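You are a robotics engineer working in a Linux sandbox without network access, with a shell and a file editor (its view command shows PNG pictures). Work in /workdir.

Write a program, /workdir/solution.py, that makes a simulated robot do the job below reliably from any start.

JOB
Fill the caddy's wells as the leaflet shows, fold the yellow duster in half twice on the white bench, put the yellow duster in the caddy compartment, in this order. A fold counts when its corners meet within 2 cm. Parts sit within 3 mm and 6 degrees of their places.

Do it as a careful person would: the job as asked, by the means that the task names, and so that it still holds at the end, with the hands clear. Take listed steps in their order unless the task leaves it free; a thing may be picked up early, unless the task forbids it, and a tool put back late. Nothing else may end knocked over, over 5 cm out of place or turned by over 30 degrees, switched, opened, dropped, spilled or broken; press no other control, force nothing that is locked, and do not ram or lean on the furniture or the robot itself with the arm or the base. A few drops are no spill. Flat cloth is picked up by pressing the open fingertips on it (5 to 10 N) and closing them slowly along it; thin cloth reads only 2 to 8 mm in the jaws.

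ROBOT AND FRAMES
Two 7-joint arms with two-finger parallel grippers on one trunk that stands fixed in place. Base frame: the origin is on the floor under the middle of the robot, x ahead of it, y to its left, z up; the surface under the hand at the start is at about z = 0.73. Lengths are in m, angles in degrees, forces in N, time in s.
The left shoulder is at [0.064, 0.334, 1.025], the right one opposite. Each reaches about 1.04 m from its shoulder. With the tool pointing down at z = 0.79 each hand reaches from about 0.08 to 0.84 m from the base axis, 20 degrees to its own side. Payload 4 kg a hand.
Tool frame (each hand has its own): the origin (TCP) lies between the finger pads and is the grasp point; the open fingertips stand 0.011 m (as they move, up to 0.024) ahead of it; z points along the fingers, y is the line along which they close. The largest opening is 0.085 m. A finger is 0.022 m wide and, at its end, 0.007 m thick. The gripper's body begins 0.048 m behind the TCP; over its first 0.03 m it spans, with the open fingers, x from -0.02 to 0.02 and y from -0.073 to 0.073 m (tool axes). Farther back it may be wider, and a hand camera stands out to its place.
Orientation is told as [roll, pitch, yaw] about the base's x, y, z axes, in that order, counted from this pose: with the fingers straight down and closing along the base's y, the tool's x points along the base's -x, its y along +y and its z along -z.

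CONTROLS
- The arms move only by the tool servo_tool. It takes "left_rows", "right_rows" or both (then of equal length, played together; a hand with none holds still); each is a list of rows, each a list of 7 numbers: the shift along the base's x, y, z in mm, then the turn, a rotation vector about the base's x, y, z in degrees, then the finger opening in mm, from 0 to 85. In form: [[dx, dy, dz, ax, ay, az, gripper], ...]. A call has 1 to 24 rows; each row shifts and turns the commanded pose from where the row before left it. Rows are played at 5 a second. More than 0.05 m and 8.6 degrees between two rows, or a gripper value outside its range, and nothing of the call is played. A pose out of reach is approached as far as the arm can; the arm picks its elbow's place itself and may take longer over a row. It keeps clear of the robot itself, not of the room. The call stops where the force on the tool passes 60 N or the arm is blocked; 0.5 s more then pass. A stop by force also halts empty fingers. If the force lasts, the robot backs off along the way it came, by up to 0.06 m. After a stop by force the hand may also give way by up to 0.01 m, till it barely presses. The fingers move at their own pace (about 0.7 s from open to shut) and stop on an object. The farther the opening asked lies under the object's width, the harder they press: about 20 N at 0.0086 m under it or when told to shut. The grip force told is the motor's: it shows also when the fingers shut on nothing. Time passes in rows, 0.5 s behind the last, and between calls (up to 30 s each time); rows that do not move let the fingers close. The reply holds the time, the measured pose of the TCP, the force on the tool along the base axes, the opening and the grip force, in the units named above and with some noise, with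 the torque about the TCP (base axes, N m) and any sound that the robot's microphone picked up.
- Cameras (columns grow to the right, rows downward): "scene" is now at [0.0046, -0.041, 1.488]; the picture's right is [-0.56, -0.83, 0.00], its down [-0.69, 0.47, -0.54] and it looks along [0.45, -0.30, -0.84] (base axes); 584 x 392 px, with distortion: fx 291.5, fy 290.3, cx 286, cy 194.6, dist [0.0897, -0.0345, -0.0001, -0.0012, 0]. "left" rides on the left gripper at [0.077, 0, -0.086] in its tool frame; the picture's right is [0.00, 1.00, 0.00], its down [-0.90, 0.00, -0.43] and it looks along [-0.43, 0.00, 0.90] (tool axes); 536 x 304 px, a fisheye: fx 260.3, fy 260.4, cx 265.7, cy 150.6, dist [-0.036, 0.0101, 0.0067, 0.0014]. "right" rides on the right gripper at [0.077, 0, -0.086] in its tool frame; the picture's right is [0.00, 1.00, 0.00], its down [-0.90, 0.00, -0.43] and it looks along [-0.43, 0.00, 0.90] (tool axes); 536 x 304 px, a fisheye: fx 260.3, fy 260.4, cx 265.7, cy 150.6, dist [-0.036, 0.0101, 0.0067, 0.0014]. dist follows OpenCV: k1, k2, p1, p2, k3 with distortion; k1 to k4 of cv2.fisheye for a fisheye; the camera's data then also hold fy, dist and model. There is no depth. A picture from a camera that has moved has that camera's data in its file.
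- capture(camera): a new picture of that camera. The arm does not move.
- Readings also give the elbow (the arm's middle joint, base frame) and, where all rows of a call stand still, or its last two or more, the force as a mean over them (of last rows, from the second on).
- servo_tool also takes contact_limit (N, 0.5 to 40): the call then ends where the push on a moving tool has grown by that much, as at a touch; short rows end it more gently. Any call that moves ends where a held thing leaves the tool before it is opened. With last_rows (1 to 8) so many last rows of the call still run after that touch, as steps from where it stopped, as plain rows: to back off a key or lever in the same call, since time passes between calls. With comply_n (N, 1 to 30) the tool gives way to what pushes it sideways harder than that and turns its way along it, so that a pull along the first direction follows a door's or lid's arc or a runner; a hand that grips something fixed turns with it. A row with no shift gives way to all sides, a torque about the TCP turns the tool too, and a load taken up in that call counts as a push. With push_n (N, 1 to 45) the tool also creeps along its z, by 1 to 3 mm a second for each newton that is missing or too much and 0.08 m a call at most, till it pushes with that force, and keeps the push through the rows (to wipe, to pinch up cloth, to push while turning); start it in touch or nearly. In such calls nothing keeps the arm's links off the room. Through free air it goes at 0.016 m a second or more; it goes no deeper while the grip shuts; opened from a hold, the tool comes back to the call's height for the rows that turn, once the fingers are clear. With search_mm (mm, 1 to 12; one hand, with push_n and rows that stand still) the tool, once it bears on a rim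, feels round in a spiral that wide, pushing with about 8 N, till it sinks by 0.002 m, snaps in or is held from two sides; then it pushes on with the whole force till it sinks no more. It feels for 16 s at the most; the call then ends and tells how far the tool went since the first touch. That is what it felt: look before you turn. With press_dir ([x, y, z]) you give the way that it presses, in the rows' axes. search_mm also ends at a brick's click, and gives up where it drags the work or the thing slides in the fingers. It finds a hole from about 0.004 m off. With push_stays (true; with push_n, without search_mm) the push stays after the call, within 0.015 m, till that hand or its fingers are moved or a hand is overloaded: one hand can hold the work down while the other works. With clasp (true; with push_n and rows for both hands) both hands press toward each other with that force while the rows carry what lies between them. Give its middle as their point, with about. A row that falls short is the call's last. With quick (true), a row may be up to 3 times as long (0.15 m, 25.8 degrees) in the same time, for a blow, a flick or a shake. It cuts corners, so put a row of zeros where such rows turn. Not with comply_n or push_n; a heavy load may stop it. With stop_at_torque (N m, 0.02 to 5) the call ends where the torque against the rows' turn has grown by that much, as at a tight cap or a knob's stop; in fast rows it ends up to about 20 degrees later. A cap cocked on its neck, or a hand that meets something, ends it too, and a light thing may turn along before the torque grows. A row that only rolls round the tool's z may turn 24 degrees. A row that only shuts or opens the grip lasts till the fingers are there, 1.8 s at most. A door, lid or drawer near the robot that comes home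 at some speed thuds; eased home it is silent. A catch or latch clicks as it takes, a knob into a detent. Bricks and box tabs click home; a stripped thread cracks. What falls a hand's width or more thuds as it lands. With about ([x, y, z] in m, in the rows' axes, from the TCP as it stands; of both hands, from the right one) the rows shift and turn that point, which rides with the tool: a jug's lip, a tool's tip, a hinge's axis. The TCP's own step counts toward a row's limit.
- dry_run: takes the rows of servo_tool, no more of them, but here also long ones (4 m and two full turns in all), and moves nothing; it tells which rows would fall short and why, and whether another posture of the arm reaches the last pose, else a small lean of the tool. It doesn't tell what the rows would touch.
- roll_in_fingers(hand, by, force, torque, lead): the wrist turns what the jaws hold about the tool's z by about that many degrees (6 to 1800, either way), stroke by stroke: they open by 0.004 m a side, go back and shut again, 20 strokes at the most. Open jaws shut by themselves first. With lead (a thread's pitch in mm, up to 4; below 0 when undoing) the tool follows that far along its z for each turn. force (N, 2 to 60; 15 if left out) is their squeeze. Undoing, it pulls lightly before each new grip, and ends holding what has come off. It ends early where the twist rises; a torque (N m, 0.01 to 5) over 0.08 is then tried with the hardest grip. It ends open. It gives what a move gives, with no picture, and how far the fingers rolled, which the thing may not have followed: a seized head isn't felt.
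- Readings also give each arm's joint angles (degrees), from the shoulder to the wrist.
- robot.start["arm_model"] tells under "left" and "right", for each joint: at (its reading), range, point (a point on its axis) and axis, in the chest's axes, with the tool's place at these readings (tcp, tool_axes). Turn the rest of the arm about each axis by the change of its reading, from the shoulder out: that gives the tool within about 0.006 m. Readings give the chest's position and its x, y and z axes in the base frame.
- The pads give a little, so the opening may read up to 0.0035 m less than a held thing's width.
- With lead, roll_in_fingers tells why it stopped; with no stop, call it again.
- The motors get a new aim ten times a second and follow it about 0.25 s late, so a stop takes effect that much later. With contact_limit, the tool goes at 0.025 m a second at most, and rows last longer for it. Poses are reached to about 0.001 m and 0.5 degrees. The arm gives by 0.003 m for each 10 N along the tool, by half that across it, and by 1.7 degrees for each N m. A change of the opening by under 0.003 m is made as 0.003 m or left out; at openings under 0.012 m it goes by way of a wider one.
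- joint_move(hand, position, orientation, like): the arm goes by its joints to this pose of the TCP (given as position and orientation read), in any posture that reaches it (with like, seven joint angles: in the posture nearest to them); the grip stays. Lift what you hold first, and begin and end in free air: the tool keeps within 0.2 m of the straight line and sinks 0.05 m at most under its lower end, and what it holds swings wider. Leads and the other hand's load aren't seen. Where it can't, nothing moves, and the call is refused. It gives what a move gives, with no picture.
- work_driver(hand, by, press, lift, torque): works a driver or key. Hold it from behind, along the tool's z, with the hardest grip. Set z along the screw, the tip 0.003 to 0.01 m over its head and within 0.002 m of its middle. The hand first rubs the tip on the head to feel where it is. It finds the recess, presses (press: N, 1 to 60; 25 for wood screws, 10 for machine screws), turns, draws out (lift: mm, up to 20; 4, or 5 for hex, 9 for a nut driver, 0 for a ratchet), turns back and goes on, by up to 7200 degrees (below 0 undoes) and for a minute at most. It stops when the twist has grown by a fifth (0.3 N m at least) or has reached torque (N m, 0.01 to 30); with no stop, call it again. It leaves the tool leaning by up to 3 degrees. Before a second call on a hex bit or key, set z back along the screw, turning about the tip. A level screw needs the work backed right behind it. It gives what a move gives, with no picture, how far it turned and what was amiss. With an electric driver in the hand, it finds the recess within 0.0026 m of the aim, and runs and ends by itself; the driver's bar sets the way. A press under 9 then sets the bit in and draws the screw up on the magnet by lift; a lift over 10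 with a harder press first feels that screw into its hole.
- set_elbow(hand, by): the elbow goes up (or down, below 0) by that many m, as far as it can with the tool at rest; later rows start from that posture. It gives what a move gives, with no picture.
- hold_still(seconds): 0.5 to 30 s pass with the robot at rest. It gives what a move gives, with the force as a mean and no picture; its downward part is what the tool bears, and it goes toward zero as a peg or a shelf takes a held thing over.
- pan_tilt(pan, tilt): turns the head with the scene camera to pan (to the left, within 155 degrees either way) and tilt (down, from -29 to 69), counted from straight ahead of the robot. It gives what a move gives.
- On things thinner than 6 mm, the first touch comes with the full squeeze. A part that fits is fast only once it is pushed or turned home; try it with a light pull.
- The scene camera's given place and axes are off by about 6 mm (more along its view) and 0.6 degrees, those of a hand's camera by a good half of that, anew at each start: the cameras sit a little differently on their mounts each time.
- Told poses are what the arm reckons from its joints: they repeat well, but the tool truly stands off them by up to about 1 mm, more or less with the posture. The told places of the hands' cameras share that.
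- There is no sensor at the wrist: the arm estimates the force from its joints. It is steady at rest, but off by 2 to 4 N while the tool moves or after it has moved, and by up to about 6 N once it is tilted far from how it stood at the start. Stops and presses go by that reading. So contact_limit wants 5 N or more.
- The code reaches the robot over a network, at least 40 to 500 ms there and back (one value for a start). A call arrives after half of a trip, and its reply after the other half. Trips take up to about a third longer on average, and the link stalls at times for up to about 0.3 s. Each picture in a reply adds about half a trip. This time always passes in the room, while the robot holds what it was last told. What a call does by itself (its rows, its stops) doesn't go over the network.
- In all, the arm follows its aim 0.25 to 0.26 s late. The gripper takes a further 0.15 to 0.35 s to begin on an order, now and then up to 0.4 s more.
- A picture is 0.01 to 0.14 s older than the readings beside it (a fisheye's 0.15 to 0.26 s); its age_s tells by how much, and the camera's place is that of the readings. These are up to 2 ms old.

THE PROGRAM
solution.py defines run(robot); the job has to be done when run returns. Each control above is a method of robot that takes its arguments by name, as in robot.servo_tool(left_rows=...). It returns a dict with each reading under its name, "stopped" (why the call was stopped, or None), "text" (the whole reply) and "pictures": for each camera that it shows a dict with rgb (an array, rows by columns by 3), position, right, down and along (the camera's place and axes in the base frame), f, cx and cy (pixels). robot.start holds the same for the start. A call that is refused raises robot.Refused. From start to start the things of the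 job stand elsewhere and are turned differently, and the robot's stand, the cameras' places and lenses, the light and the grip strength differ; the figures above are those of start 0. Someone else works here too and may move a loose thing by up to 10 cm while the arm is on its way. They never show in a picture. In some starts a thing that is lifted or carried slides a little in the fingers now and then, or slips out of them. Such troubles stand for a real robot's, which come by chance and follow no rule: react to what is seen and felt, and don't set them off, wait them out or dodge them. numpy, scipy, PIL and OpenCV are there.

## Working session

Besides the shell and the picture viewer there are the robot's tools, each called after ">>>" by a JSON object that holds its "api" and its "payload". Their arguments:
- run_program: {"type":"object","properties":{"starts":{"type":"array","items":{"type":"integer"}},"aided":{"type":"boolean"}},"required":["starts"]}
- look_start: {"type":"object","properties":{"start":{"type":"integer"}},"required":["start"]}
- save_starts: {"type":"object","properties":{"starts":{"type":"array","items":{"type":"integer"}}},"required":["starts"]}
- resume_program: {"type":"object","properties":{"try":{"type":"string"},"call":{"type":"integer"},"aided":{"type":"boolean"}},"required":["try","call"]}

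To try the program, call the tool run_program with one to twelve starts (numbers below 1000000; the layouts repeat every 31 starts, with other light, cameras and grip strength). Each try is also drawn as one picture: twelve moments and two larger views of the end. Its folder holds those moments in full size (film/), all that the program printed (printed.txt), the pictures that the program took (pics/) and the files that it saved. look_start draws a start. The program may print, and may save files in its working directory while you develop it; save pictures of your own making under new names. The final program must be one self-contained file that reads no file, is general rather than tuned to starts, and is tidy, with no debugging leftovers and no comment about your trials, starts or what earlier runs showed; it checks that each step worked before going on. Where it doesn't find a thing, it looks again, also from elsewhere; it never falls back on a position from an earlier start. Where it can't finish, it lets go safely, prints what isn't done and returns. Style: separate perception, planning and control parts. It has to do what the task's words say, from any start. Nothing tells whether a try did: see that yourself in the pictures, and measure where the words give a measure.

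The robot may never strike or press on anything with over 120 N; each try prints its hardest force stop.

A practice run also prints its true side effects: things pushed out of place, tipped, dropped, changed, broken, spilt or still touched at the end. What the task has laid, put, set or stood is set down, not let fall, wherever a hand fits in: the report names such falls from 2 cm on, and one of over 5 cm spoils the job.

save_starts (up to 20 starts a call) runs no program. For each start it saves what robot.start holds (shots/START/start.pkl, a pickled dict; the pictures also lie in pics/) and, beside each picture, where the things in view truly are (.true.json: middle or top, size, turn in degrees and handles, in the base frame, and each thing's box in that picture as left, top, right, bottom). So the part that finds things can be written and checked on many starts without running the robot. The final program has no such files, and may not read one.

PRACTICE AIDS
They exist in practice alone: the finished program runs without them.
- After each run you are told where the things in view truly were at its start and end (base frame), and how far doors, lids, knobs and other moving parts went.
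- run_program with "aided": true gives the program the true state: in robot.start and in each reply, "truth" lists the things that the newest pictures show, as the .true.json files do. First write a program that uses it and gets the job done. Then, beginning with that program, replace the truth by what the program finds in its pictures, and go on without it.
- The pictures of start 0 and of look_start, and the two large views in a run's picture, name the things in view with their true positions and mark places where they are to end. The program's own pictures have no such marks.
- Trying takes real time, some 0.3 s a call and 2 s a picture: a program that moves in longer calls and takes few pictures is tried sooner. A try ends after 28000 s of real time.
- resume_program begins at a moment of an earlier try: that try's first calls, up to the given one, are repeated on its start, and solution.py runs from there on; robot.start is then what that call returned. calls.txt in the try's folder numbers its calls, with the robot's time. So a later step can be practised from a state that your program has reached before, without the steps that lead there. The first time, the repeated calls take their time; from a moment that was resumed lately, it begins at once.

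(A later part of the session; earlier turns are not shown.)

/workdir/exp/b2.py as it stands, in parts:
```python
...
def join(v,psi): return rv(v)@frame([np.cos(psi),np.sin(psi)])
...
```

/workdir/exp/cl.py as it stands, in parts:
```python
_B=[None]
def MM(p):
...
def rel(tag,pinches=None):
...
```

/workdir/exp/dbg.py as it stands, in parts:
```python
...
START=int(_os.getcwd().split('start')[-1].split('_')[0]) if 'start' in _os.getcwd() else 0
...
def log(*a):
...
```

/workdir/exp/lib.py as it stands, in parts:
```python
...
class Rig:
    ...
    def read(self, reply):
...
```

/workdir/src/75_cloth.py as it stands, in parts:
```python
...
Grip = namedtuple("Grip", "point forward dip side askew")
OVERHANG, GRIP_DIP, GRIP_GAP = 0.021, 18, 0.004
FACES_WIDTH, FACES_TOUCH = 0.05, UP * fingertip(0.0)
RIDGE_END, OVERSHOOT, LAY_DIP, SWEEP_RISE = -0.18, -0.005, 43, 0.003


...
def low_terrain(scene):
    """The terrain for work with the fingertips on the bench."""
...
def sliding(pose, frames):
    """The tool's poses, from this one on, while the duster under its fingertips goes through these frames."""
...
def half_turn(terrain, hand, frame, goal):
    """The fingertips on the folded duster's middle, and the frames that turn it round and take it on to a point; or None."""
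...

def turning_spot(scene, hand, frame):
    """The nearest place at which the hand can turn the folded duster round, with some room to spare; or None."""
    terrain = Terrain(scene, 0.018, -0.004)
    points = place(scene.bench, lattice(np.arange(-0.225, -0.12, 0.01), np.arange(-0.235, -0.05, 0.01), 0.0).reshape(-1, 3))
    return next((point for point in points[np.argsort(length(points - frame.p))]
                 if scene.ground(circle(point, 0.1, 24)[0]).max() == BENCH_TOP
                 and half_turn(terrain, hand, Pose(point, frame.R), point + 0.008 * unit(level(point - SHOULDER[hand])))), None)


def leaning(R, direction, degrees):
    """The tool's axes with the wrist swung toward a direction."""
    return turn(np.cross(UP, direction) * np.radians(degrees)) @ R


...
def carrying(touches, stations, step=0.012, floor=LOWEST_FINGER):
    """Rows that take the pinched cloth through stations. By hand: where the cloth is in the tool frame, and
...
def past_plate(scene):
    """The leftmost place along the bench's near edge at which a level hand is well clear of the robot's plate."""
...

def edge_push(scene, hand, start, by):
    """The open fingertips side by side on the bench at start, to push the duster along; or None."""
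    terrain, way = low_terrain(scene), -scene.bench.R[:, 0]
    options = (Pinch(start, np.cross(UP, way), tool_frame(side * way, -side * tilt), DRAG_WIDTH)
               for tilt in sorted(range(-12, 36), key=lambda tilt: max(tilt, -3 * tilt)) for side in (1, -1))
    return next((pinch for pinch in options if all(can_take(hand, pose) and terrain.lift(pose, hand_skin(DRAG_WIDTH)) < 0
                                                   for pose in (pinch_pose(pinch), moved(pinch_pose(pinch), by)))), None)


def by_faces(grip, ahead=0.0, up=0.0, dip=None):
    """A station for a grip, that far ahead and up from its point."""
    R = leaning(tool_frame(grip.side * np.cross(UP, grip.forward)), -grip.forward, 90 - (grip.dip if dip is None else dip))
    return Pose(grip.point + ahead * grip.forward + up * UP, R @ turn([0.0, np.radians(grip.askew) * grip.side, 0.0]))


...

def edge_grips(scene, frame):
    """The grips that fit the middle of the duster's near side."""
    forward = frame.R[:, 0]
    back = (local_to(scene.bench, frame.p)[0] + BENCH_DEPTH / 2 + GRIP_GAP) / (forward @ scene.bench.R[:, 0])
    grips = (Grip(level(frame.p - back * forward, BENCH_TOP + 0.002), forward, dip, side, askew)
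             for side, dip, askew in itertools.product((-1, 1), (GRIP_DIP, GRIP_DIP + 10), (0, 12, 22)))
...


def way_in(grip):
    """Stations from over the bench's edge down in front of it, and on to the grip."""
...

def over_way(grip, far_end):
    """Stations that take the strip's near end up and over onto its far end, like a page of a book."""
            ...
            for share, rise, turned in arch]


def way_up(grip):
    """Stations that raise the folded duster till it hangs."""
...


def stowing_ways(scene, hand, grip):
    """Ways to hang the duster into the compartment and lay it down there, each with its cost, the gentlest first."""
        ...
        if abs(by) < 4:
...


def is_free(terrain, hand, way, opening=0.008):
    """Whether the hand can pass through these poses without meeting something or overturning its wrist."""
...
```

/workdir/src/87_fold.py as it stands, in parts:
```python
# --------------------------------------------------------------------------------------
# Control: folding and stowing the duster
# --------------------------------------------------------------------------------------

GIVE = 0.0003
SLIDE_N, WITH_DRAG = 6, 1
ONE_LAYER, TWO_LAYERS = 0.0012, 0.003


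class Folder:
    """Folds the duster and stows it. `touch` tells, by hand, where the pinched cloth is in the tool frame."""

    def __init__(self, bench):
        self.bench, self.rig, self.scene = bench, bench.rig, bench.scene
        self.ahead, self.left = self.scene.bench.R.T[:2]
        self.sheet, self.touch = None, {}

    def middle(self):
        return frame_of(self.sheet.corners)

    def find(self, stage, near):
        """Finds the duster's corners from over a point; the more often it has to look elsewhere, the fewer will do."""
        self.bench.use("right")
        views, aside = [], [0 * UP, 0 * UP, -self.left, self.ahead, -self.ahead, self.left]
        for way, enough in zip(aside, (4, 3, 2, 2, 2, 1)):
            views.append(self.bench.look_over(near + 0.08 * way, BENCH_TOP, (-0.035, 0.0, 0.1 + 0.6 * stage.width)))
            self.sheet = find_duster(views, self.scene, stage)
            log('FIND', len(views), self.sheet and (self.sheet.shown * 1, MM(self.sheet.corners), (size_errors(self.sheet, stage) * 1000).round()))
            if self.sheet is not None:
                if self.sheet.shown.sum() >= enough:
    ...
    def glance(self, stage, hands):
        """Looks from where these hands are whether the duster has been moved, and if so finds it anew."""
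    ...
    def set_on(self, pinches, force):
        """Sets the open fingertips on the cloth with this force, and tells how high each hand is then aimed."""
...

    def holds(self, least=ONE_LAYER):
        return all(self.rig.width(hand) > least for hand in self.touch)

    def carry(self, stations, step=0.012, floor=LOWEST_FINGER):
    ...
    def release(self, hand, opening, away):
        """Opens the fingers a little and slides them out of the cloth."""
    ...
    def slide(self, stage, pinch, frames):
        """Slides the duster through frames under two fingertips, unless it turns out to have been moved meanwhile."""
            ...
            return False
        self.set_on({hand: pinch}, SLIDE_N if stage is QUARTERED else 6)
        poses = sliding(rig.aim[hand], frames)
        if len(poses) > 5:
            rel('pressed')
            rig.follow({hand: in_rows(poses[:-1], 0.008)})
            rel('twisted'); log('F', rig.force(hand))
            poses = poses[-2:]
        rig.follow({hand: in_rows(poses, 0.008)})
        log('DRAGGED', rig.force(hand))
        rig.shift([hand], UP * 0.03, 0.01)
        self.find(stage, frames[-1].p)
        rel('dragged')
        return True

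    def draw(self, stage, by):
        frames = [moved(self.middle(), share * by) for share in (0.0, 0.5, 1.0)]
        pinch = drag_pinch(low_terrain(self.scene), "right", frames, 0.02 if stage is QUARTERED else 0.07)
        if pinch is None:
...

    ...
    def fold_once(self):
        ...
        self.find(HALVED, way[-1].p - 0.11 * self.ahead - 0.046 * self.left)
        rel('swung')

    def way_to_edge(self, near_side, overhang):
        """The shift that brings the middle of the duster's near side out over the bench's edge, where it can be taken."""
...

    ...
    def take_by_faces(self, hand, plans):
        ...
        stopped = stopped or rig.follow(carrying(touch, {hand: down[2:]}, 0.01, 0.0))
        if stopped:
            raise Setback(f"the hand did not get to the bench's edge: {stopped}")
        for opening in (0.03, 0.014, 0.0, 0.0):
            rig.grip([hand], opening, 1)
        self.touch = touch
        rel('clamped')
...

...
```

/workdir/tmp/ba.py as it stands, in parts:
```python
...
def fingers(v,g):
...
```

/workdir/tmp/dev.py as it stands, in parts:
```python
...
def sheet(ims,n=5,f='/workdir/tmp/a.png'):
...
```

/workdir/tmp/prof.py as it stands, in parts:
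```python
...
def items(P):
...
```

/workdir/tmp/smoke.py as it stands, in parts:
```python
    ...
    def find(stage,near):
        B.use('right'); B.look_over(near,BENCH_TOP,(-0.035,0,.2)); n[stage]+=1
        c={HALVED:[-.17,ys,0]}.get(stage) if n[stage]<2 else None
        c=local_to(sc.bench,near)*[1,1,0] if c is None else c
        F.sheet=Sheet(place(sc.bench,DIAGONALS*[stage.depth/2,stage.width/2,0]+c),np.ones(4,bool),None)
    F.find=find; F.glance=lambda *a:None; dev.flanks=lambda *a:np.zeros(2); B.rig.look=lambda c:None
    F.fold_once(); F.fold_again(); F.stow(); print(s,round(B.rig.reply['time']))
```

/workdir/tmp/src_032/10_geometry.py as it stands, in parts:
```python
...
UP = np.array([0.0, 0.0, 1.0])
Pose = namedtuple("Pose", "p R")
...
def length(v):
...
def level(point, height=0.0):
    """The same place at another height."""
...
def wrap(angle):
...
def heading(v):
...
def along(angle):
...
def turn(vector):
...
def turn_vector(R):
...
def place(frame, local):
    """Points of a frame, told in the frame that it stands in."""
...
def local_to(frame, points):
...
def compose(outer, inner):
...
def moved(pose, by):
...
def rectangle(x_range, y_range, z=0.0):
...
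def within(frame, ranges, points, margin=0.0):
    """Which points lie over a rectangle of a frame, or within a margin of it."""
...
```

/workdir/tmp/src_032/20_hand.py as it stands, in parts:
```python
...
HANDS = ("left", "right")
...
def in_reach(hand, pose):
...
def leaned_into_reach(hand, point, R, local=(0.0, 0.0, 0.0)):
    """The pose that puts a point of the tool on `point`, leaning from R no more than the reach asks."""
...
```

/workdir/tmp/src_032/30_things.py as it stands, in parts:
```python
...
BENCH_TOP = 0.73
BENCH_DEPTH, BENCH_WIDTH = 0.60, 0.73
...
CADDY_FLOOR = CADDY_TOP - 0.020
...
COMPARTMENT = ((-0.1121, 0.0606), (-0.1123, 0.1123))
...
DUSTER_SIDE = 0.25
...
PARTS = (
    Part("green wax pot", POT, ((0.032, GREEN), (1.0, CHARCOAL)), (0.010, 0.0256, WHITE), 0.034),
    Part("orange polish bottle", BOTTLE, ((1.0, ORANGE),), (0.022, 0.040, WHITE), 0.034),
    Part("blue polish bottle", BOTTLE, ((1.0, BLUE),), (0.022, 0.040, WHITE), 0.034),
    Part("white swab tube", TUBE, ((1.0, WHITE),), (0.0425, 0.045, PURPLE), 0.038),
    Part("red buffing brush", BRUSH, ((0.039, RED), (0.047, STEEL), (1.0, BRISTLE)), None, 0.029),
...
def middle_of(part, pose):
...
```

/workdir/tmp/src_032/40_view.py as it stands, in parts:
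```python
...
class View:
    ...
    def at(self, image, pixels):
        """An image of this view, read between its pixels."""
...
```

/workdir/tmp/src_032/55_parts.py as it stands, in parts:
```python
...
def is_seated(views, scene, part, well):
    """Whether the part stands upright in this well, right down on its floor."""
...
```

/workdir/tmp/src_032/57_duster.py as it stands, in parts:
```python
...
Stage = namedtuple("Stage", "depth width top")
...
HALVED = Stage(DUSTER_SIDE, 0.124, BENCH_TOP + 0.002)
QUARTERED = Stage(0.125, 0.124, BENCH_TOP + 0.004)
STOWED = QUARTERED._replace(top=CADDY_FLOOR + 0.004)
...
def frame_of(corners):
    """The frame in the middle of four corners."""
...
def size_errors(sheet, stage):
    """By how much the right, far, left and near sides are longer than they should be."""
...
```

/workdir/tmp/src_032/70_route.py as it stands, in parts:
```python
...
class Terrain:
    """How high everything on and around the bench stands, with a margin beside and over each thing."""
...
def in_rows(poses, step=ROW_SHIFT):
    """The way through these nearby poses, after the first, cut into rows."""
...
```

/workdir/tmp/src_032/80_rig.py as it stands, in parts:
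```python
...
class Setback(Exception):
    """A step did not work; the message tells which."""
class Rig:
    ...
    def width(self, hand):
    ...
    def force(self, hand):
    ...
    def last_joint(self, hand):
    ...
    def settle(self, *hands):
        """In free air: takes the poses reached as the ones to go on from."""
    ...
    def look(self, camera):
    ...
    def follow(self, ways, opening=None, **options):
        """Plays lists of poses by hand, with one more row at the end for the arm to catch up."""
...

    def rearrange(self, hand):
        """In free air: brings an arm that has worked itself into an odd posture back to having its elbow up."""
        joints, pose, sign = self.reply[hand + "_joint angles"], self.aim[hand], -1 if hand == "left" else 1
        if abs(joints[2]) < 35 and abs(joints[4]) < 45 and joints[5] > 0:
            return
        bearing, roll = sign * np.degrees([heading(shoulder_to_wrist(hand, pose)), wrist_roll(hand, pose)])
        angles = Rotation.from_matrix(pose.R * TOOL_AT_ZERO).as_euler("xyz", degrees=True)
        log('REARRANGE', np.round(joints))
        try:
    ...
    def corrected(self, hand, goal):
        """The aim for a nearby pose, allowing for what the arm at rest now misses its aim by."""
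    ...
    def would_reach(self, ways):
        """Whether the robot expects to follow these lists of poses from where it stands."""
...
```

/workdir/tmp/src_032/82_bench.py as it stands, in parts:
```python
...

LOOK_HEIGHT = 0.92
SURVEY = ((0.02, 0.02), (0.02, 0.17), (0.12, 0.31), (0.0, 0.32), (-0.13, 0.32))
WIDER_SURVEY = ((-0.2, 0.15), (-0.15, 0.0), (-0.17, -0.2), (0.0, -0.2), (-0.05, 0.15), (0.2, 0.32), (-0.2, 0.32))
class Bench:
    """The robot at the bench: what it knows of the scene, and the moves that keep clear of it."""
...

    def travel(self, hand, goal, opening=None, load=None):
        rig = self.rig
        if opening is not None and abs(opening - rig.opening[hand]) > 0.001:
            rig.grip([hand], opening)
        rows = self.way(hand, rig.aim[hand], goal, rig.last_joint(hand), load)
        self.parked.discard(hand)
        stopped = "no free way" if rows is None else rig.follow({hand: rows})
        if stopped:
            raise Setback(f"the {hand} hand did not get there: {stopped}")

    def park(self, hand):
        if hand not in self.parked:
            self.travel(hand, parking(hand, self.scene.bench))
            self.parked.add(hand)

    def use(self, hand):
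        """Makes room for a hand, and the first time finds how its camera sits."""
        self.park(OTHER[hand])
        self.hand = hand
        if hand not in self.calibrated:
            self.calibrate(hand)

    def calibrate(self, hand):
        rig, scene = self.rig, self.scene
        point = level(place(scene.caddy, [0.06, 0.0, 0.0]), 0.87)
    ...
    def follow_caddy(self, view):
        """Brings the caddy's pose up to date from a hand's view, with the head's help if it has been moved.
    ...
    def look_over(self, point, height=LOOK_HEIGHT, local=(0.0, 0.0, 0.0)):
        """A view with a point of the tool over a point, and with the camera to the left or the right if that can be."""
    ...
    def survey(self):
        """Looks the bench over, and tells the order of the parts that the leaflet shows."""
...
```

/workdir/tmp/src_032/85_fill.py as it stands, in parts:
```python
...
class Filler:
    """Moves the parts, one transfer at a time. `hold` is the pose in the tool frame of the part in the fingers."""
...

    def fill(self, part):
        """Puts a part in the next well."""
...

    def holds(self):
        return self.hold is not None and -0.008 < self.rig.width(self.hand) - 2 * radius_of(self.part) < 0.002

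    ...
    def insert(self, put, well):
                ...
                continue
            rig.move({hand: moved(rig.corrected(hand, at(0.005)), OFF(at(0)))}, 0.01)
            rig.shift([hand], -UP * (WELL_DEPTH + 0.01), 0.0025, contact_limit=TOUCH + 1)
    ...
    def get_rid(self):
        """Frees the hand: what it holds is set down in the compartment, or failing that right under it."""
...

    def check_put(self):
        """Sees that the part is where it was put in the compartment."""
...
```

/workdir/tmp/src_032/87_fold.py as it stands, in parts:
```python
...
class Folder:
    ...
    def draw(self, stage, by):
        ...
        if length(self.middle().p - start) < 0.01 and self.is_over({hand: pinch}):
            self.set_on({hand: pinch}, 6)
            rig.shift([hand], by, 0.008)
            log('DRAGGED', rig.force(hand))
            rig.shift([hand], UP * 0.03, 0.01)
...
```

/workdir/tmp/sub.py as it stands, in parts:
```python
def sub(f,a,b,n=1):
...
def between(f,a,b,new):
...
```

```bash
cd /workdir && PYTHONPATH=tmp python3 - <<'P'
from sub import *
f='src/75_cloth.py'
between(f,'def turning_spot(','def leaning(','')
between(f,'def edge_push(','def by_faces(','')
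sub(f,'''OVERHANG, GRIP_DIP, GRIP_GAP = 0.021, 18, 0.004
''','''GRIP_DIP, GRIP_GAP = 18, 0.004
''')
sub(f,'''RIDGE_END, OVERSHOOT, LAY_DIP, SWEEP_RISE = -0.18, -0.005, 43, 0.003
''','''RIDGE_END, OVERSHOOT, SWEEP_RISE = -0.175, -0.005, 0.003
OVERHANG = {HALVED: 0.025, QUARTERED: 0.018}
ASIDE, MAX_PULL, STOW_SHIFT, STOW_DRAG = 0.03, 0.08, 0.025, 0.005
''')
sub(f,'''def edge_grips(scene, frame):
    """The grips that fit the middle of the duster's near side."""''','''def near_side(sheet, stage):
    """The frame at the point by which the duster is taken: the middle of the strip's end, or near the packet's corners."""
    R = frame_of(sheet.corners).R
    return Pose(sheet.corners[1:3].mean(axis=0) + R @ [-stage.depth, ASIDE * (stage is QUARTERED), 0.0], R)


def way_to_edge(scene, point, stage):
    """The shift that brings this point of the duster out over the bench's edge, where it can be taken."""
    x, y, _ = local_to(scene.bench, point)
    return scene.bench.R @ [-BENCH_DEPTH / 2 - OVERHANG[stage] - x, min(past_plate(scene) - y, 0.0), 0.0]


def edge_grips(scene, frame):
    """The grips at the bench's edge that fit this point of the duster's near side."""''')
between(f,'def over_way(','def way_up(','''def over_way(grip, far_end, pull, dip):
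    """Stations that pull the strip nearer and take its near end up and over onto its far end, like a page of a book."""
    span = 2 * (far_end - grip.point) @ grip.forward - DUSTER_SIDE + OVERSHOOT
    arch = ((0.03, 0.3, 0.12), (0.2, 0.78, 0.42), (0.5, 1, 0.72), (0.75, 0.72, 0.92), (0.92, 0.3, 1), (1, 0, 1))
    return [by_faces(grip)] + [by_faces(grip, span * share - pull, 0.44 * span * rise + 0.004 * share, grip.dip + (180 - dip - grip.dip) * turned)
                               for share, rise, turned in arch]


def folding_way(terrain, hand, grip, far_end):
    """The way over that ends with the fingers as flat as the arm can hold them; or None."""
    options = sorted((max(dip, 60) + 0.01 * dip + 100 * pull, pull, dip) for pull in (0.0, MAX_PULL / 2, MAX_PULL) for dip in range(43, 110, 4))
    for _, pull, dip in options:
        way = over_way(grip, far_end, pull, dip)
        if all(in_reach(hand, compose(station, Pose(-FACES_TOUCH, np.eye(3)))) for station in way[-3:]):
            if is_free(terrain, hand, carrying({hand: FACES_TOUCH}, {hand: way[2:]})[hand]):
                log('FOLD WAY', grip[2:], pull, dip)
                return way
    return None


''')
between(f,'def stowing_ways(','def is_free(','''def stowing_ways(scene, hand, grip, start):
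    """Ways from start to hang the duster into the compartment and lay it down there, the gentlest first.

    Each comes with its cost and with the direction in which the duster then lies from the fingers.
    """
    terrain, high, options = Terrain(scene, 0.005, 0.001), CADDY_FLOOR + 0.19, []
    for quarter, off, dip, twist in itertools.product(range(4), {0, grip.askew}, (36, 43, 50, 60, 72), (-1, 0, 1)):
        forward, lengthwise = along(heading(scene.caddy.R[:, 0]) + np.radians(90 * quarter - off)), quarter % 2
        middle = place(scene.caddy, rectangle(*COMPARTMENT).mean(axis=0) - [0.006 * lengthwise, 0.0, 0.0])
        there = grip._replace(point=level(middle, CADDY_FLOOR) + ASIDE * np.cross(UP, forward), forward=forward)
        stops = ((0.067, 1.0, 0.122, 1.0), (0.04, 1.0, 0.098, 0.65), (-0.009, 0.6, 0.06, 0.25), (-0.041, 0.2, 0.027, 0.05), (-0.048, 0.0, 0.006, 0.0))
        down = [by_faces(there, ahead + (STOW_SHIFT + STOW_DRAG * drag) * lengthwise, up, dip + (90 - dip) * steep) for ahead, drag, up, steep in stops]
        by = wrap(heading(down[0].R[:, 1]) - heading(start.R[:, 1])) + 2 * np.pi * twist
        across = [Pose(level(start.p + (down[0].p - start.p) * share, high), turn(UP * by * share) @ start.R) for share in np.linspace(0, 1, 5)]
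        if abs(by) < 4:
            options.append((dip + off + 2 * abs(by) - 10 * lengthwise, [start] + across + down, forward))
    for cost, way, forward in sorted(options, key=lambda option: option[0]):
        poses = carrying({hand: FACES_TOUCH}, {hand: way}, 0.025, CADDY_FLOOR + 0.004)[hand]
        if length(turn_vector(poses[-1].R @ way[-1].R.T)) < 0.15 and is_free(terrain, hand, poses):
            yield cost, way, forward


''')
f='src/87_fold.py'
sub(f,'SLIDE_N, WITH_DRAG = 6, 1\n','')
sub(f,'''        self.set_on({hand: pinch}, SLIDE_N if stage is QUARTERED else 6)
        poses = sliding(rig.aim[hand], frames)
        if len(poses) > 5:
            rel('pressed')
            rig.follow({hand: in_rows(poses[:-1], 0.008)})
            rel('twisted'); log('F', rig.force(hand))
            poses = poses[-2:]
        rig.follow({hand: in_rows(poses, 0.008)})
        log('DRAGGED', rig.force(hand))
''','''        self.set_on({hand: pinch}, 6)
        stopped = rig.follow({hand: in_rows(sliding(rig.aim[hand], frames), 0.008)})
''')
sub(f,'''        self.find(stage, frames[-1].p)
        rel('dragged')
''','''        if stopped:
            raise Setback(f"the duster could not be slid along: {stopped}")
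        self.find(stage, frames[-1].p)
        rel('twisted' if len(frames) > 5 else 'dragged')
''')
sub(f,'''0.02 if stage is QUARTERED else 0.07)''','''0.0 if stage is QUARTERED else 0.07)''')
s=open(f).read(); s=s[:s.index('    def way_to_edge(')]
s+='''    def check_size(self, stage):
        log('SIZE', (size_errors(self.sheet, stage) * 1000).round())
        if abs(size_errors(self.sheet, stage)).max() > 0.035:
            raise Setback("the duster's corners don't meet")

    def draw_to_edge(self, stage):
        """Sees to it that the duster's near side stands out over the bench's edge, and tells the grips that fit it."""
        for attempt in range(6):
            frame = near_side(self.sheet, stage)
            by, grips = way_to_edge(self.scene, frame.p, stage), edge_grips(self.scene, frame)
            log('TO EDGE', by @ self.scene.bench.R * 1000)
            if abs(by @ self.ahead) < 0.004 + 0.001 * attempt and grips:
                return grips
            self.draw(stage, by)
        raise Setback("the duster could not be brought to the bench's edge")

    def turn_round(self, hand):
        """Turns the folded duster round, so that its open ends come to the bench's edge."""
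        terrain = low_terrain(self.scene)
        for _ in range(5):
            frame = self.middle()
            by = way_to_edge(self.scene, frame.p - QUARTERED.depth / 2 * self.ahead + ASIDE * self.left, QUARTERED)
            plan = half_turn(terrain, hand, frame, frame.p + by) or half_turn(terrain, hand, frame, frame.p)
            if plan is None:
                self.draw(QUARTERED, (place(self.scene.bench, [-0.22, -0.2, 0.0]) - frame.p) / 2)
            elif self.slide(QUARTERED, *plan):
                return
        raise Setback("the folded duster could not be turned round")

    def take_by_faces(self, hand, stage, plan):
        """Takes the duster by its near side, and tells the grip and the way on from it.

        plan pairs the grips that fit with their ways on, the best first.
        """
        rig, touch = self.rig, {hand: FACES_TOUCH}
        for _ in range(4):
            for grip, way in plan(self.draw_to_edge(stage)):
                down = way_in(grip)
                self.bench.travel(hand, leaned_into_reach(hand, down[0].p + UP * 0.06, down[0].R, FACES_TOUCH), FACES_WIDTH)
                rig.rearrange(hand)
                if rig.would_reach(carrying(touch, {hand: down + way}, floor=0.0)):
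                    break
            else:
                raise Setback("there is no way to take the duster at the bench's edge")
            before = self.middle().p
            self.glance(stage, [hand])
            if length(self.middle().p - before) > 0.008 or length(rig.aim[hand].p - down[0].p) > 0.1:
                continue
            log('FACES', MM(grip.point), grip[2:], grip.forward @ self.scene.bench.R)
            stopped = rig.follow(carrying(touch, {hand: down[:3]}, 0.03, 0.0))
            rig.settle(hand)
            log('LOW', stopped, np.round(rig.reply['right_joint angles']), rig.force(hand))
            rel('low')
            stopped = stopped or rig.follow(carrying(touch, {hand: down[2:]}, 0.01, 0.0))
            if not stopped:
                for opening in (0.03, 0.014, 0.0, 0.0):
                    rig.grip([hand], opening, 1)
                rel('clamped')
                log('CLAMP', rig.width(hand) * 1000, rig.force(hand))
                if rig.width(hand) > ONE_LAYER:
                    self.touch = touch
                    return grip, way
            rig.grip([hand], FACES_WIDTH)
            rig.follow(carrying(touch, {hand: [Pose(place(rig.aim[hand], FACES_TOUCH), rig.aim[hand].R)] + down[2::-1]}, 0.02, 0.0))
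            self.find(stage, before)
        raise Setback("the duster could not be taken at the bench's edge")

    def fold_again(self):
        hand, terrain = "right", low_terrain(self.scene)

        def plan(grips):
            far_end = self.sheet.corners[1:3].mean(axis=0)
            return ((grip, way) for grip in grips if (way := folding_way(terrain, hand, grip, far_end)))

        grip, way = self.take_by_faces(hand, HALVED, plan)
        self.carry({hand: way[:2]}, 0.008, 0.0)
        self.carry({hand: way[1:5]}, floor=0.0)
        self.carry({hand: way[4:]}, 0.008, BENCH_TOP + 0.0055)
        rel('laid2'); log('JOINTS', np.round(self.rig.reply['right_joint angles']), self.rig.reply['right_elbow'], MM(way[-1].p))
        self.release(hand, 0.012, grip.forward * 0.04 + UP * SWEEP_RISE)
        self.find(QUARTERED, way[-1].p - 0.045 * grip.forward)
        rel('fold2')
        self.check_size(QUARTERED)

    def stow(self):
        rig, scene, hand = self.rig, self.scene, "right"

        def plan(grips):
            costs = [(onward[0] + 12 * rank, rank) for rank, grip in enumerate(grips)
                     if (onward := next(stowing_ways(scene, hand, grip, way_up(grip)[-1]), None))]
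            return [(grips[rank], way_up(grips[rank])) for _, rank in sorted(costs)]

        self.turn_round(hand)
        grip, up = self.take_by_faces(hand, QUARTERED, plan)
        self.carry({hand: up}, floor=0.0)
        log('LIFTED', rig.width(hand) * 1000)
        rel('hang3')
        for _ in range(3):
            way, away = self.way_into_caddy(hand, grip)
            self.carry({hand: way[:6]}, 0.02, 0.0)
            astray = self.bench.follow_caddy(rig.look(hand))
            log('CADDY', astray * 1000)
            if astray < 0.006:
                break
        else:
            raise Setback("the caddy does not stay in its place")
        self.carry({hand: way[5:]}, 0.008, CADDY_FLOOR + 0.003)
        rel('laid'); log('JOINTS', np.round(self.rig.reply['right_joint angles']), self.rig.reply['right_elbow'])
        self.release(hand, 0.016, away)
        self.find(STOWED, place(scene.caddy, rectangle(*COMPARTMENT).mean(axis=0)))
        rel('end')
        if not within(scene.caddy, COMPARTMENT, self.sheet.corners, 0.012).all():
            raise Setback("the duster does not lie inside the compartment")
        self.check_size(STOWED)

    def way_into_caddy(self, hand, grip):
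        """The gentlest way into the compartment that the arm can follow, and the shift that frees the fingers after it."""
        for _ in range(2):
            for cost, way, forward in stowing_ways(self.scene, hand, grip, self.held()[hand]):
                away = -forward * 0.03 + UP * 0.015
                if self.rig.would_reach(carrying(self.touch, {hand: way + [moved(way[-1], away), moved(way[-1], away + UP * 0.06)]}, floor=0.0)):
                    log('STOW', round(cost), forward @ self.scene.bench.R, np.degrees(np.arcsin(-way[-1].R[2, 2])))
                    return way, away
            self.bench.unwind(hand)
        raise Setback("there is no way to lay the duster in the compartment")

    def let_go(self):
        """Lays down on the bench what the hands still hold, and opens them."""
        held = self.held()
        if not held:
            return
        middle = np.mean([pose.p for pose in held.values()], axis=0)
        x, y, _ = local_to(self.scene.bench, middle)
        spot = place(self.scene.bench, [np.clip(x, -0.2, -0.1), np.clip(y, -0.23, -0.13), 0.01])
        over = level(spot, max(middle[2], BENCH_TOP + 0.02 + 1.5 * min(length(level(spot - middle)), 0.12)))
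        stations = {hand: [moved(pose, point - middle) for point in (middle, level(middle, over[2]), over, spot)] for hand, pose in held.items()}
        self.rig.follow(carrying(self.touch, stations), contact_limit=15)
        for hand in held:
            self.release(hand, 0.03, UP * 0.02)
'''
open(f,'w').write(s)
sub(f,'''        rel('swung')
''','''        rel('swung')
        self.check_size(HALVED)
''')
sub(f,'ONE_LAYER, TWO_LAYERS = 0.0012, 0.003','ONE_LAYER = 0.0012')
sub(f,'''    def holds(self, least=ONE_LAYER):
        return all(self.rig.width(hand) > least for hand in self.touch)''','''    def holds(self):
        return all(self.rig.width(hand) > ONE_LAYER for hand in self.touch)''')
f='src/82_bench.py'
between(f,'    def travel(','    def park(','''    def travel(self, hand, goal, opening=None, load=None):
        rig = self.rig
        if opening is not None and abs(opening - rig.opening[hand]) > 0.001:
            rig.grip([hand], opening)
        rows = self.way(hand, rig.aim[hand], goal, rig.last_joint(hand), load)
        self.parked.discard(hand)
        if rows and rig.is_awry(hand) and not rig.would_reach({hand: rows}):
            self.unwind(hand)
            rows = self.way(hand, rig.aim[hand], goal, rig.last_joint(hand), load)
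        stopped = "no free way" if rows is None else rig.follow({hand: rows})
        if stopped:
            raise Setback(f"the {hand} hand did not get there: {stopped}")

    def unwind(self, hand):
        """Takes the hand up and away from the wall, where its arm is free to find a better posture."""
        rig, bench = self.rig, self.scene.bench
        high = leaned_into_reach(hand, level(rig.aim[hand].p, max(rig.aim[hand].p[2], FREE_HEIGHT)), rig.aim[hand].R)
        back = max(local_to(bench, high.p)[0] + 0.18, 0.0) * bench.R[:, 0]
        log('UNWIND', MM(high.p), np.round(rig.reply[hand + '_joint angles']))
        rig.follow({hand: in_rows([rig.aim[hand], high, leaned_into_reach(hand, high.p - back, high.R)])})
        rig.settle(hand)
        rig.rearrange(hand)

''')
sub(f,'LOOK_HEIGHT = 0.92\n','LOOK_HEIGHT, FREE_HEIGHT = 0.92, 0.96\n')
f='src/80_rig.py'
sub(f,'''    def rearrange(self, hand):
        """In free air: brings an arm that has worked itself into an odd posture back to having its elbow up."""
        joints, pose, sign = self.reply[hand + "_joint angles"], self.aim[hand], -1 if hand == "left" else 1
        if abs(joints[2]) < 35 and abs(joints[4]) < 45 and joints[5] > 0:
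            return
''','''    def is_awry(self, hand):
        """Whether the arm has worked itself into a posture with the elbow out or the wrist bent backward."""
        joints = self.reply[hand + "_joint angles"]
        return abs(joints[2]) > 35 or abs(joints[4]) > 45 or joints[5] < 0

    def rearrange(self, hand):
        """In free air: brings an arm that is awry back to having its elbow up."""
        if not self.is_awry(hand):
            return
        pose, sign = self.aim[hand], -1 if hand == "left" else 1
''')
sub(f,"log('REARRANGE', np.round(joints))","log('REARRANGE', np.round(self.reply[hand + '_joint angles']))")
f='src/85_fill.py'
sub(f,'moved(rig.corrected(hand, at(0.005)), OFF(at(0)))','rig.corrected(hand, at(0.005))')
f='src/57_duster.py'
sub(f,'QUARTERED = Stage(0.125,','QUARTERED = Stage(0.124,')
open('src/90_run.py','w').write('''# --------------------------------------------------------------------------------------
# The job
# --------------------------------------------------------------------------------------

def attempt(step, robot):
    """Does a step, and tells what kept it from being done, if anything did."""
    try:
        step()
    except (Setback, robot.Refused) as trouble:
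        return str(trouble)
    return None


def run(robot):
    bench = Bench(robot)
    filler, folder = Filler(bench), Folder(bench)
    steps = [("fill the caddy's wells", filler.fill_all), ("fold the duster in half", folder.fold_once),
             ("fold it in half again", folder.fold_again), ("put it in the compartment", folder.stow)]
    trouble = attempt(bench.find_scene, robot)
    while steps and trouble is None:
        trouble = attempt(steps[0][1], robot)
        if trouble is None:
            steps.pop(0)
    if trouble is not None:
        print(f"Stopped: {trouble}. Not done: {'; '.join(name for name, _ in steps)}.")
    if bench.scene is not None:
        for step in (filler.get_rid, folder.let_go, filler.report, *(functools.partial(bench.park, hand) for hand in HANDS)):
            attempt(step, robot)
''')
P
grep -n "self.scene\b" src/85_fill.py | head -3; sed -n 1,215p src/40_view.py
```

```text
13:        self.bench, self.rig, self.scene = bench, bench.rig, bench.scene
27:                if length(self.scene.parts[part].p - self.scene.seat(len(self.scene.filled)).p) < 0.006:
28:                    self.confirm(part, self.bench.look_over(self.scene.parts[part].p, 0.86))
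# --------------------------------------------------------------------------------------
# Perception: pictures and edges
# --------------------------------------------------------------------------------------

GAMMA = 2.2


class View:
    """A white-balanced picture with its camera. Pixels that show the hand are not valid."""

    def __init__(self, picture, tool=None, opening=0.0, mount=(0.0,) * 6):
        u, _, v = np.linalg.svd(np.array([picture["right"], picture["down"], picture["along"]], float).T)
        self.told = Pose(np.array(picture["position"], float), u @ v)
        self.focal = np.array([picture["f"], picture.get("fy", picture["f"])])
        self.centre = np.array([picture["cx"], picture["cy"]])
        self.distortion = np.array(picture.get("dist", (0.0,) * 5), float)
        self.fisheye = picture.get("model") == "fisheye"
        self.tool, self.opening = tool, opening
        self.camera = self.mounted(mount).camera
        rgb = np.asarray(picture["rgb"], np.float32)
        self.valid = self._valid_pixels(rgb)
        colour = rgb / self._white(rgb)
        self.colour = np.where(rgb > 250, colour.max(axis=2, keepdims=True), colour)
        slopes = length(cv2.Sobel(self.colour, -1, 1, 0) / 8)
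        self.grain = np.median(slopes[(self.valid > 0) & (rgb.max(axis=2) < 250) & (self.colour.max(axis=2) > 0.45)])

    def _valid_pixels(self, rgb):
        valid = (cv2.blur(rgb.max(axis=2), (3, 3)) > 6).astype(np.uint8)
        if self.tool is not None:
            for link in hand_links(self.opening)[:-2]:
                faces = [polygon(face, 12)[0] for face in link] + [link.reshape(-1, 3)]
                cv2.fillConvexPoly(valid, self._hull(place(self.tool, np.concatenate(faces))), 0)
        return cv2.erode(valid, np.ones((7, 7), np.uint8), borderValue=0).astype(np.float32)

    def _hull(self, points):
        return cv2.convexHull(np.round(np.clip(self.project(points), -2000, 2000)).astype(np.int32))

    def _white(self, rgb):
        """The colour of the brightest surfaces, with its tint taken from where they aren't overexposed."""
        def brightest(pixels):
            darkest = pixels.min(axis=1)
            low, high = np.percentile(darkest, [96, 99.5])
            return np.median(pixels[(darkest >= low) & (darkest <= high)], axis=0)

        pixels = cv2.blur(rgb, (5, 5))[self.valid > 0][::5]
        white = brightest(pixels[pixels.max(axis=1) < 240])
        return white * np.max(brightest(pixels) / white)

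    def mounted(self, mount):
        """The same picture, with the camera shifted and turned on its mount by these six values."""
        view = copy.copy(self)
        view.camera = compose(self.told, Pose(np.array(mount[:3]), turn(mount[3:])))
        return view

    def without(self, bodies):
        """The same picture, not valid where these clouds of points show."""
        view, covered = copy.copy(self), np.zeros(self.valid.shape, np.uint8)
        for points in bodies:
            cv2.fillConvexPoly(covered, self._hull(points), 1)
        view.valid = self.valid * (cv2.dilate(covered, np.ones((5, 5), np.uint8)) == 0)
        return view

    def project(self, points):
        x, y, z = np.moveaxis(local_to(self.camera, points), -1, 0)
        if self.fisheye:
            radius = np.hypot(x, y) + 1e-12
            angle = np.arctan2(radius, z)
            gain = angle * np.polyval([*self.distortion[3::-1], 1.0], angle ** 2) / radius
            return np.stack([x * gain, y * gain], axis=-1) * self.focal + self.centre
        depth = np.maximum(z, 0.4 * np.hypot(x, y) + 1e-6)
        x, y = x / depth, y / depth
        k1, k2, p1, p2, k3 = self.distortion
        square = x * x + y * y
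        gain = np.polyval([k3, k2, k1, 1.0], np.minimum(square, 1.8))
        bent = [x * gain + 2 * p1 * x * y + p2 * (square + 2 * x * x),
                y * gain + 2 * p2 * x * y + p1 * (square + 2 * y * y)]
        return np.stack(bent, axis=-1) * self.focal + self.centre

    def at(self, image, pixels):
        """An image of this view, read between its pixels."""
        rows = pixels.astype(np.float32).reshape(len(pixels), -1, 2)
        values = cv2.remap(image, rows, None, cv2.INTER_LINEAR)
        return values.reshape(pixels.shape[:-1] + image.shape[2:])

    def sample(self, image, points):
        """An image of this view at points of the room, and whether the view shows them."""
        pixels = self.project(points)
        return self.at(image, pixels), self.at(self.valid, pixels) > 0.99


Outline = namedtuple("Outline", "view points tangents change")
Fit = namedtuple("Fit", "values hits shown")


def placed_outline(view, frame, curve, change=None):
    """A curve of a thing, with the inside on its left as seen; `change` is the colour step outward."""
    return Outline(view, place(frame, curve[0]), curve[1] @ frame.R.T, change)


def find_edges(outline, reach):
    """For each point of an outline: the edge nearby, the way across it and how clear it is."""
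    view = outline.view
    pixels = view.project(outline.points)
    forward = unit(view.project(outline.points + 1e-4 * outline.tangents) - pixels)
    outward = np.column_stack([-forward[:, 1], forward[:, 0]])
    offsets = np.arange(-reach - 1.5, reach + 1.51, 0.5)
    spots = (pixels[:, None, None] + offsets[:, None, None] * outward[:, None, None]
             + np.array([-1.0, 0.0, 1.0])[:, None] * forward[:, None, None])
    light = (view.at(view.colour, spots) ** GAMMA).mean(axis=2)
    profile = light / (GAMMA * (light.mean(axis=1, keepdims=True) + 0.01) ** (1 - 1 / GAMMA))
    slope = ndimage.gaussian_filter1d(profile, 1.2, axis=1, order=1, mode="nearest") * 2
    slope = length(slope) if outline.change is None else slope @ unit(outline.change)
    slope = slope[:, 2:-2] * (view.at(view.valid, spots[:, 2:-2, 1]) > 0.99)
    offsets = offsets[2:-2]
    before, here, after = slope[:, :-2], slope[:, 1:-1], slope[:, 2:]
    peaks = (here > before) & (here >= after) & (before != 0) & (after != 0)
    best = np.argmax(peaks * here * np.exp(-0.5 * (offsets[1:-1] / reach) ** 2), axis=1)
    before, here, after, peak = (a[np.arange(len(best)), best] for a in (before, here, after, peaks))
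    offset = offsets[1:-1][best] + 0.25 * (after - before) / np.maximum(2 * here - before - after, 1e-6) * peak
    clarity = np.clip((here * peak - 0.004 - 1.6 * view.grain) / 0.04, 0, 1)
    return pixels + offset[:, None] * outward, outward, clarity, view.at(view.valid, pixels) > 0.99


def fit_outlines(model, guess, spread, reaches=(6, 3, 2, 2)):
    """The values, about `spread` from the guess, for which the model's outlines lie on edges.

    With them, for each outline, how many of its points found an edge and how many were in view.
    """
    guess, spread = np.array(guess, float), np.array(spread, float)
    values = guess.copy()
    for reach in reaches:
        outlines = model(values)
        edges, outward, clarity, shown = joined(find_edges(line, reach) for line in outlines if len(line.points))

        def misses(trial):
            pixels = np.concatenate([line.view.project(line.points) for line in model(trial)])
            return np.sum((pixels - edges) * outward, axis=1)

        miss = misses(values)
        slopes = np.column_stack([(misses(values + step) - miss) * 100 for step in np.diag(spread / 100)])
        step = np.zeros(len(values))
        for _ in range(6):
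            weighted = slopes.T * clarity / (1 + ((miss + slopes @ step) / (0.25 * reach)) ** 2) ** 2
            step = -np.linalg.solve(weighted @ slopes + np.eye(len(step)), weighted @ miss + (values - guess) / spread)
        values += step * spread
        miss += slopes @ step
    owner = np.repeat(np.arange(len(outlines)), [len(line.points) for line in outlines])
    hits = (abs(miss) < 0.8) & (clarity > 0.1)
    return Fit(values, np.bincount(owner, hits, len(outlines)), np.bincount(owner, shown, len(outlines)))


def share_found(fit, which=slice(None)):
    """The share of these outlines of a fit that lies on edges."""
    return fit.hits[which].sum() / max(fit.shown[which].sum(), 12)


def tint(colour):
    """Brightness and two axes of hue, on a scale of ratios."""
    return np.log(np.asarray(colour, np.float32) + 0.06) @ np.float32(
        [[1 / 3, 0.707, 0.408], [1 / 3, -0.707, 0.408], [1 / 3, 0.0, -0.816]])


def likeness(colours, reference, shade=0.35):
    """From 0 to 1: how well colours match a reference, allowing for shading and for the camera."""
    wanted = tint(reference)
    strength, hue = length(wanted[1:]), unit(wanted[1:] + 1e-6)
    off = tint(colours) - wanted
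    return np.exp(-0.5 * ((off[..., 0] / shade) ** 2
                          + (off[..., 1:] @ hue / (0.05 + 0.22 * strength)) ** 2
                          + (off[..., 1:] @ [-hue[1], hue[0]] / (0.05 + 0.06 * strength)) ** 2)).astype(np.float32)


class Grid:
    """A level grid of square cells over part of a frame."""

    def __init__(self, frame, x_range, y_range, cell):
        self.frame, self.cell = Pose(level(frame.p), frame.R), cell
        self.corner = np.array([x_range[0], y_range[0]])
        self.local = lattice(np.arange(*x_range, cell), np.arange(*y_range, cell), 0.0)
        self.points = place(self.frame, self.local)
        self.shape = self.points.shape[:2]

    def cells(self, points):
        index = np.round((local_to(self.frame, points)[..., :2] - self.corner) / self.cell).astype(int)
        return tuple(np.moveaxis(np.clip(index, 0, np.array(self.shape) - 1), -1, 0))

    def paint(self, views, images, height, unseen=0.0):
        """The mean of the views' images at this height, or map of heights."""
        total, count = np.zeros(self.shape, np.float32), np.zeros(self.shape, np.float32)
        for view, image in zip(views, images):
            values, shown = view.sample(image, self.points + np.multiply.outer(height, UP))
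            total += values * shown
            count += shown
        return np.where(count > 0, total / np.maximum(count, 1), unseen).astype(np.float32)

    def match(self, layer, marks, weights, yaw=0.0):
        """For a pattern of weighted marks set on each cell in turn, its sum over the layer."""
        offsets = np.round((marks @ turn(UP * yaw).T @ self.frame.R)[:, :2] / self.cell).astype(int)
        half = abs(offsets).max()
        kernel = np.zeros((2 * half + 1,) * 2, np.float32)
        np.add.at(kernel, tuple((offsets + half).T), weights)
        return cv2.filter2D(layer, -1, kernel, borderType=cv2.BORDER_REPLICATE)

    def best(self, scores):
        """Of score maps keyed by yaw, the highest score with its place and yaw."""
        yaw = max(scores, key=lambda key: scores[key].max())
        cell = np.unravel_index(np.argmax(scores[yaw]), self.shape)
        return float(scores[yaw][cell]), self.points[cell], yaw


def contrast_marks(curve, gap):
    """Marks that score the step down from just inside a level curve to just outside it."""
    points, tangents = curve
    outward = np.cross(tangents, UP) * gap
    return np.concatenate([points - outward, points + outward]), np.repeat([1.0, -1.0], len(points)) / len(points)
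```

```bash
cd /workdir && cat > src/90_run.py <<'P'
# --------------------------------------------------------------------------------------
# The job
# --------------------------------------------------------------------------------------

STEPS = ("fill the caddy's wells", "fold the duster in half", "fold it in half again", "put it in the compartment")


def worked(step, *arguments):
    """Does a step and tells whether it worked; if it didn't, prints why."""
    try:
        step(*arguments)
    except Exception as trouble:
        log('EXC', _tb.format_exc()[-700:].replace('\n', ' | '))
        print(f"Stopped: {trouble}")
        return False
    return True


def run(robot):
    bench, done = Bench(robot), []
    if worked(bench.find_scene):
        filler, folder = Filler(bench), Folder(bench)
        done = list(itertools.takewhile(worked, (filler.fill_all, folder.fold_once, folder.fold_again, folder.stow)))
        worked(filler.free_hand)
        worked(folder.let_go)
        if len(done) == len(STEPS) and not worked(filler.check_all):
            done = []
        for hand in HANDS:
            worked(bench.park, hand)
    print("Done." if len(done) == len(STEPS) else "Not done: " + "; ".join(STEPS[len(done):]))
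P
PYTHONPATH=tmp python3 - <<'P'
from sub import *
f='src/85_fill.py'
sub(f,'''    def fill(self, part):''','''    def fill_all(self):
        for part in self.bench.survey():
            self.fill(part)

    def check_all(self):
        """Sees that all parts still sit in their wells."""
        bench, scene = self.bench, self.scene
        unseen = dict(enumerate(scene.filled))
        for spot in ((0.03, 0.0), (0.09, 0.07), (0.09, -0.07), (0.15, 0.0)):
            view = bench.look_over(place(scene.caddy, [*spot, 0.0]), 0.89)
            bench.follow_caddy(view)
            unseen = {well: part for well, part in unseen.items() if not is_seated([view], scene, part, well)}
            if not unseen:
                return
        raise Setback("no longer seen in its well: " + ", ".join(part.name for part in unseen.values()))

    def fill(self, part):''')
sub(f,'''    def check_put(self):''','''    def free_hand(self):
        if self.hold is not None:
            self.get_rid()

    def check_put(self):''')
f='src/90_run.py'
sub(f,'''    bench, done = Bench(robot), []
''','''    bench, undone = Bench(robot), list(STEPS)
''')
between(f,'        done = list(itertools','        for hand in HANDS','''        for step in (filler.fill_all, folder.fold_once, folder.fold_again, folder.stow):
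            if not worked(step):
                break
            undone.pop(0)
        worked(filler.free_hand)
        worked(folder.let_go)
        if not undone and not worked(filler.check_all):
            undone.append(STEPS[0])
''')
sub(f,'''    print("Done." if len(done) == len(STEPS) else "Not done: " + "; ".join(STEPS[len(done):]))''','''    print("Not done: " + "; ".join(undone) if undone else "Done.")''')
P
cat > exp/f1.py <<'P'
# full job with logs; variants by start
_V=[dict(ASIDE=a,STOW_SHIFT=s,STOW_DRAG=d) for a in (0.0,0.028,0.042) for s,d in ((0.025,0.005),(-0.005,0.035))]
VAR=dict(_V[START//31%6],MAX_PULL=0.08*(START//186%2==0)); globals().update(VAR)
_fs=Bench.survey
def _survey(B):
    _B[0]=B; log('VAR',list(VAR.values())); order=_fs(B); S=B.scene
    def err(p): t=TRUTH.get(p.name); return t and float(round(length(middle_of(p,S.parts[p])-t['centre'])*1000,1))
    log('SURVEY',[p.name[0] for p in order],[err(p) for p in PARTS],B.rig.mount[B.hand]*1000); return order
Bench.survey=_survey
_co=Filler.carry_out
def _co2(F,t): log('MOVE',t.part.name,t.well,t.hand,round(t.cost,1),round(np.degrees(np.arcsin(t.pick.R[2,0]))),np.round(F.rig.reply[t.hand+'_joint angles'])); _co(F,t)
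Filler.carry_out=_co2
P
./build.sh exp/dbg.py exp/cl.py exp/f1.py; cat tmp/dev.py | head -30; sed -i "s/B.rig.look=lambda c:None/B.rig.look=lambda c:None; B.follow_caddy=lambda v:0.0/; s/c={HALVED:\[-.17,ys,0\]}/c={HALVED:[-.17,ys-.04,0]}/" tmp/smoke.py; python3 tmp/smoke.py 0 3 9 19
```

```text
2586 solution.py
import sys,glob,json,pickle,os
sys.path.insert(0,'/workdir/tmp')
from mont import mont
import tab
for _f in sorted(glob.glob('/workdir/src/*.py')): exec(compile(open(_f).read(),_f,'exec'))
np.set_printoptions(precision=4,suppress=True,linewidth=200)
CAM_IN_TOOL=Pose(np.array([0.077,0,-0.086]),np.array([[0,1,0],[-0.9028,0,-0.43],[-0.43,0,0.9028]]).T)
def loadv(png,opening=0.085,mount=(0,)*6):
    p=json.load(open(png[:-4]+'.json')); p['rgb']=cv2.imread(png)[...,::-1].copy()
    v=View(p)
    if 'scene' in png: return v
    return View(p,compose(v.told,inverse(CAM_IN_TOOL)),opening,mount)
def show(v,S=2,mask=False):
    im=np.clip(v.colour[...,::-1]*220,0,255).astype(np.uint8)
    if mask: im[...,2]=np.where(v.valid>0,im[...,2],160)
    return cv2.resize(im,None,fx=S,fy=S,interpolation=cv2.INTER_CUBIC)
def dots(im,px,S=2,c=(0,255,0),r=1):
    for p in np.reshape(px,(-1,2)):
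        if np.all(abs(p)<5000): cv2.circle(im,tuple(np.round(((p+0.5)*S-0.5)*16).astype(int)),int(r*16),c,-1,cv2.LINE_AA,4)
    return im
def start_views(s):
    d=pickle.load(open(f'/workdir/shots/{s}/start.pkl','rb')); V={'scene':View(d['pictures']['scene'])}
    for h in HANDS:
        V[h]=View(d['pictures'][h],Pose(np.array(d[h+'_position']),Rotation.from_euler('xyz',d[h+'_orientation'],degrees=True).as_matrix()@np.diag([-1.,1,-1])),0.085)
    return V
def tframe(t,z=None):
    p=t.get('centre',t.get('top')); return upright(p[0],p[1],p[2] if z is None else z,np.radians(t['yaw']+90))
def pview(f,mount=None):
    d=pickle.load(open(f,'rb')); m=mount if mount is not None else d['mount']
    v=View(d['pic']) if d['tool'] is None else View(d['pic'],Pose(*d['tool']),d['opening'],m)
dragged flat pinched fold1 swung dragged low clamped laid2 fold2 twisted low clamped hang3 laid end 0 204
dragged flat pinched fold1 swung dragged low clamped laid2 fold2 twisted low clamped hang3 laid end 3 196
dragged flat pinched fold1 swung dragged low clamped laid2 fold2 twisted low clamped hang3 laid end 9 200
dragged flat pinched fold1 swung dragged low clamped laid2 fold2 twisted low clamped hang3 laid end 19 196
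```

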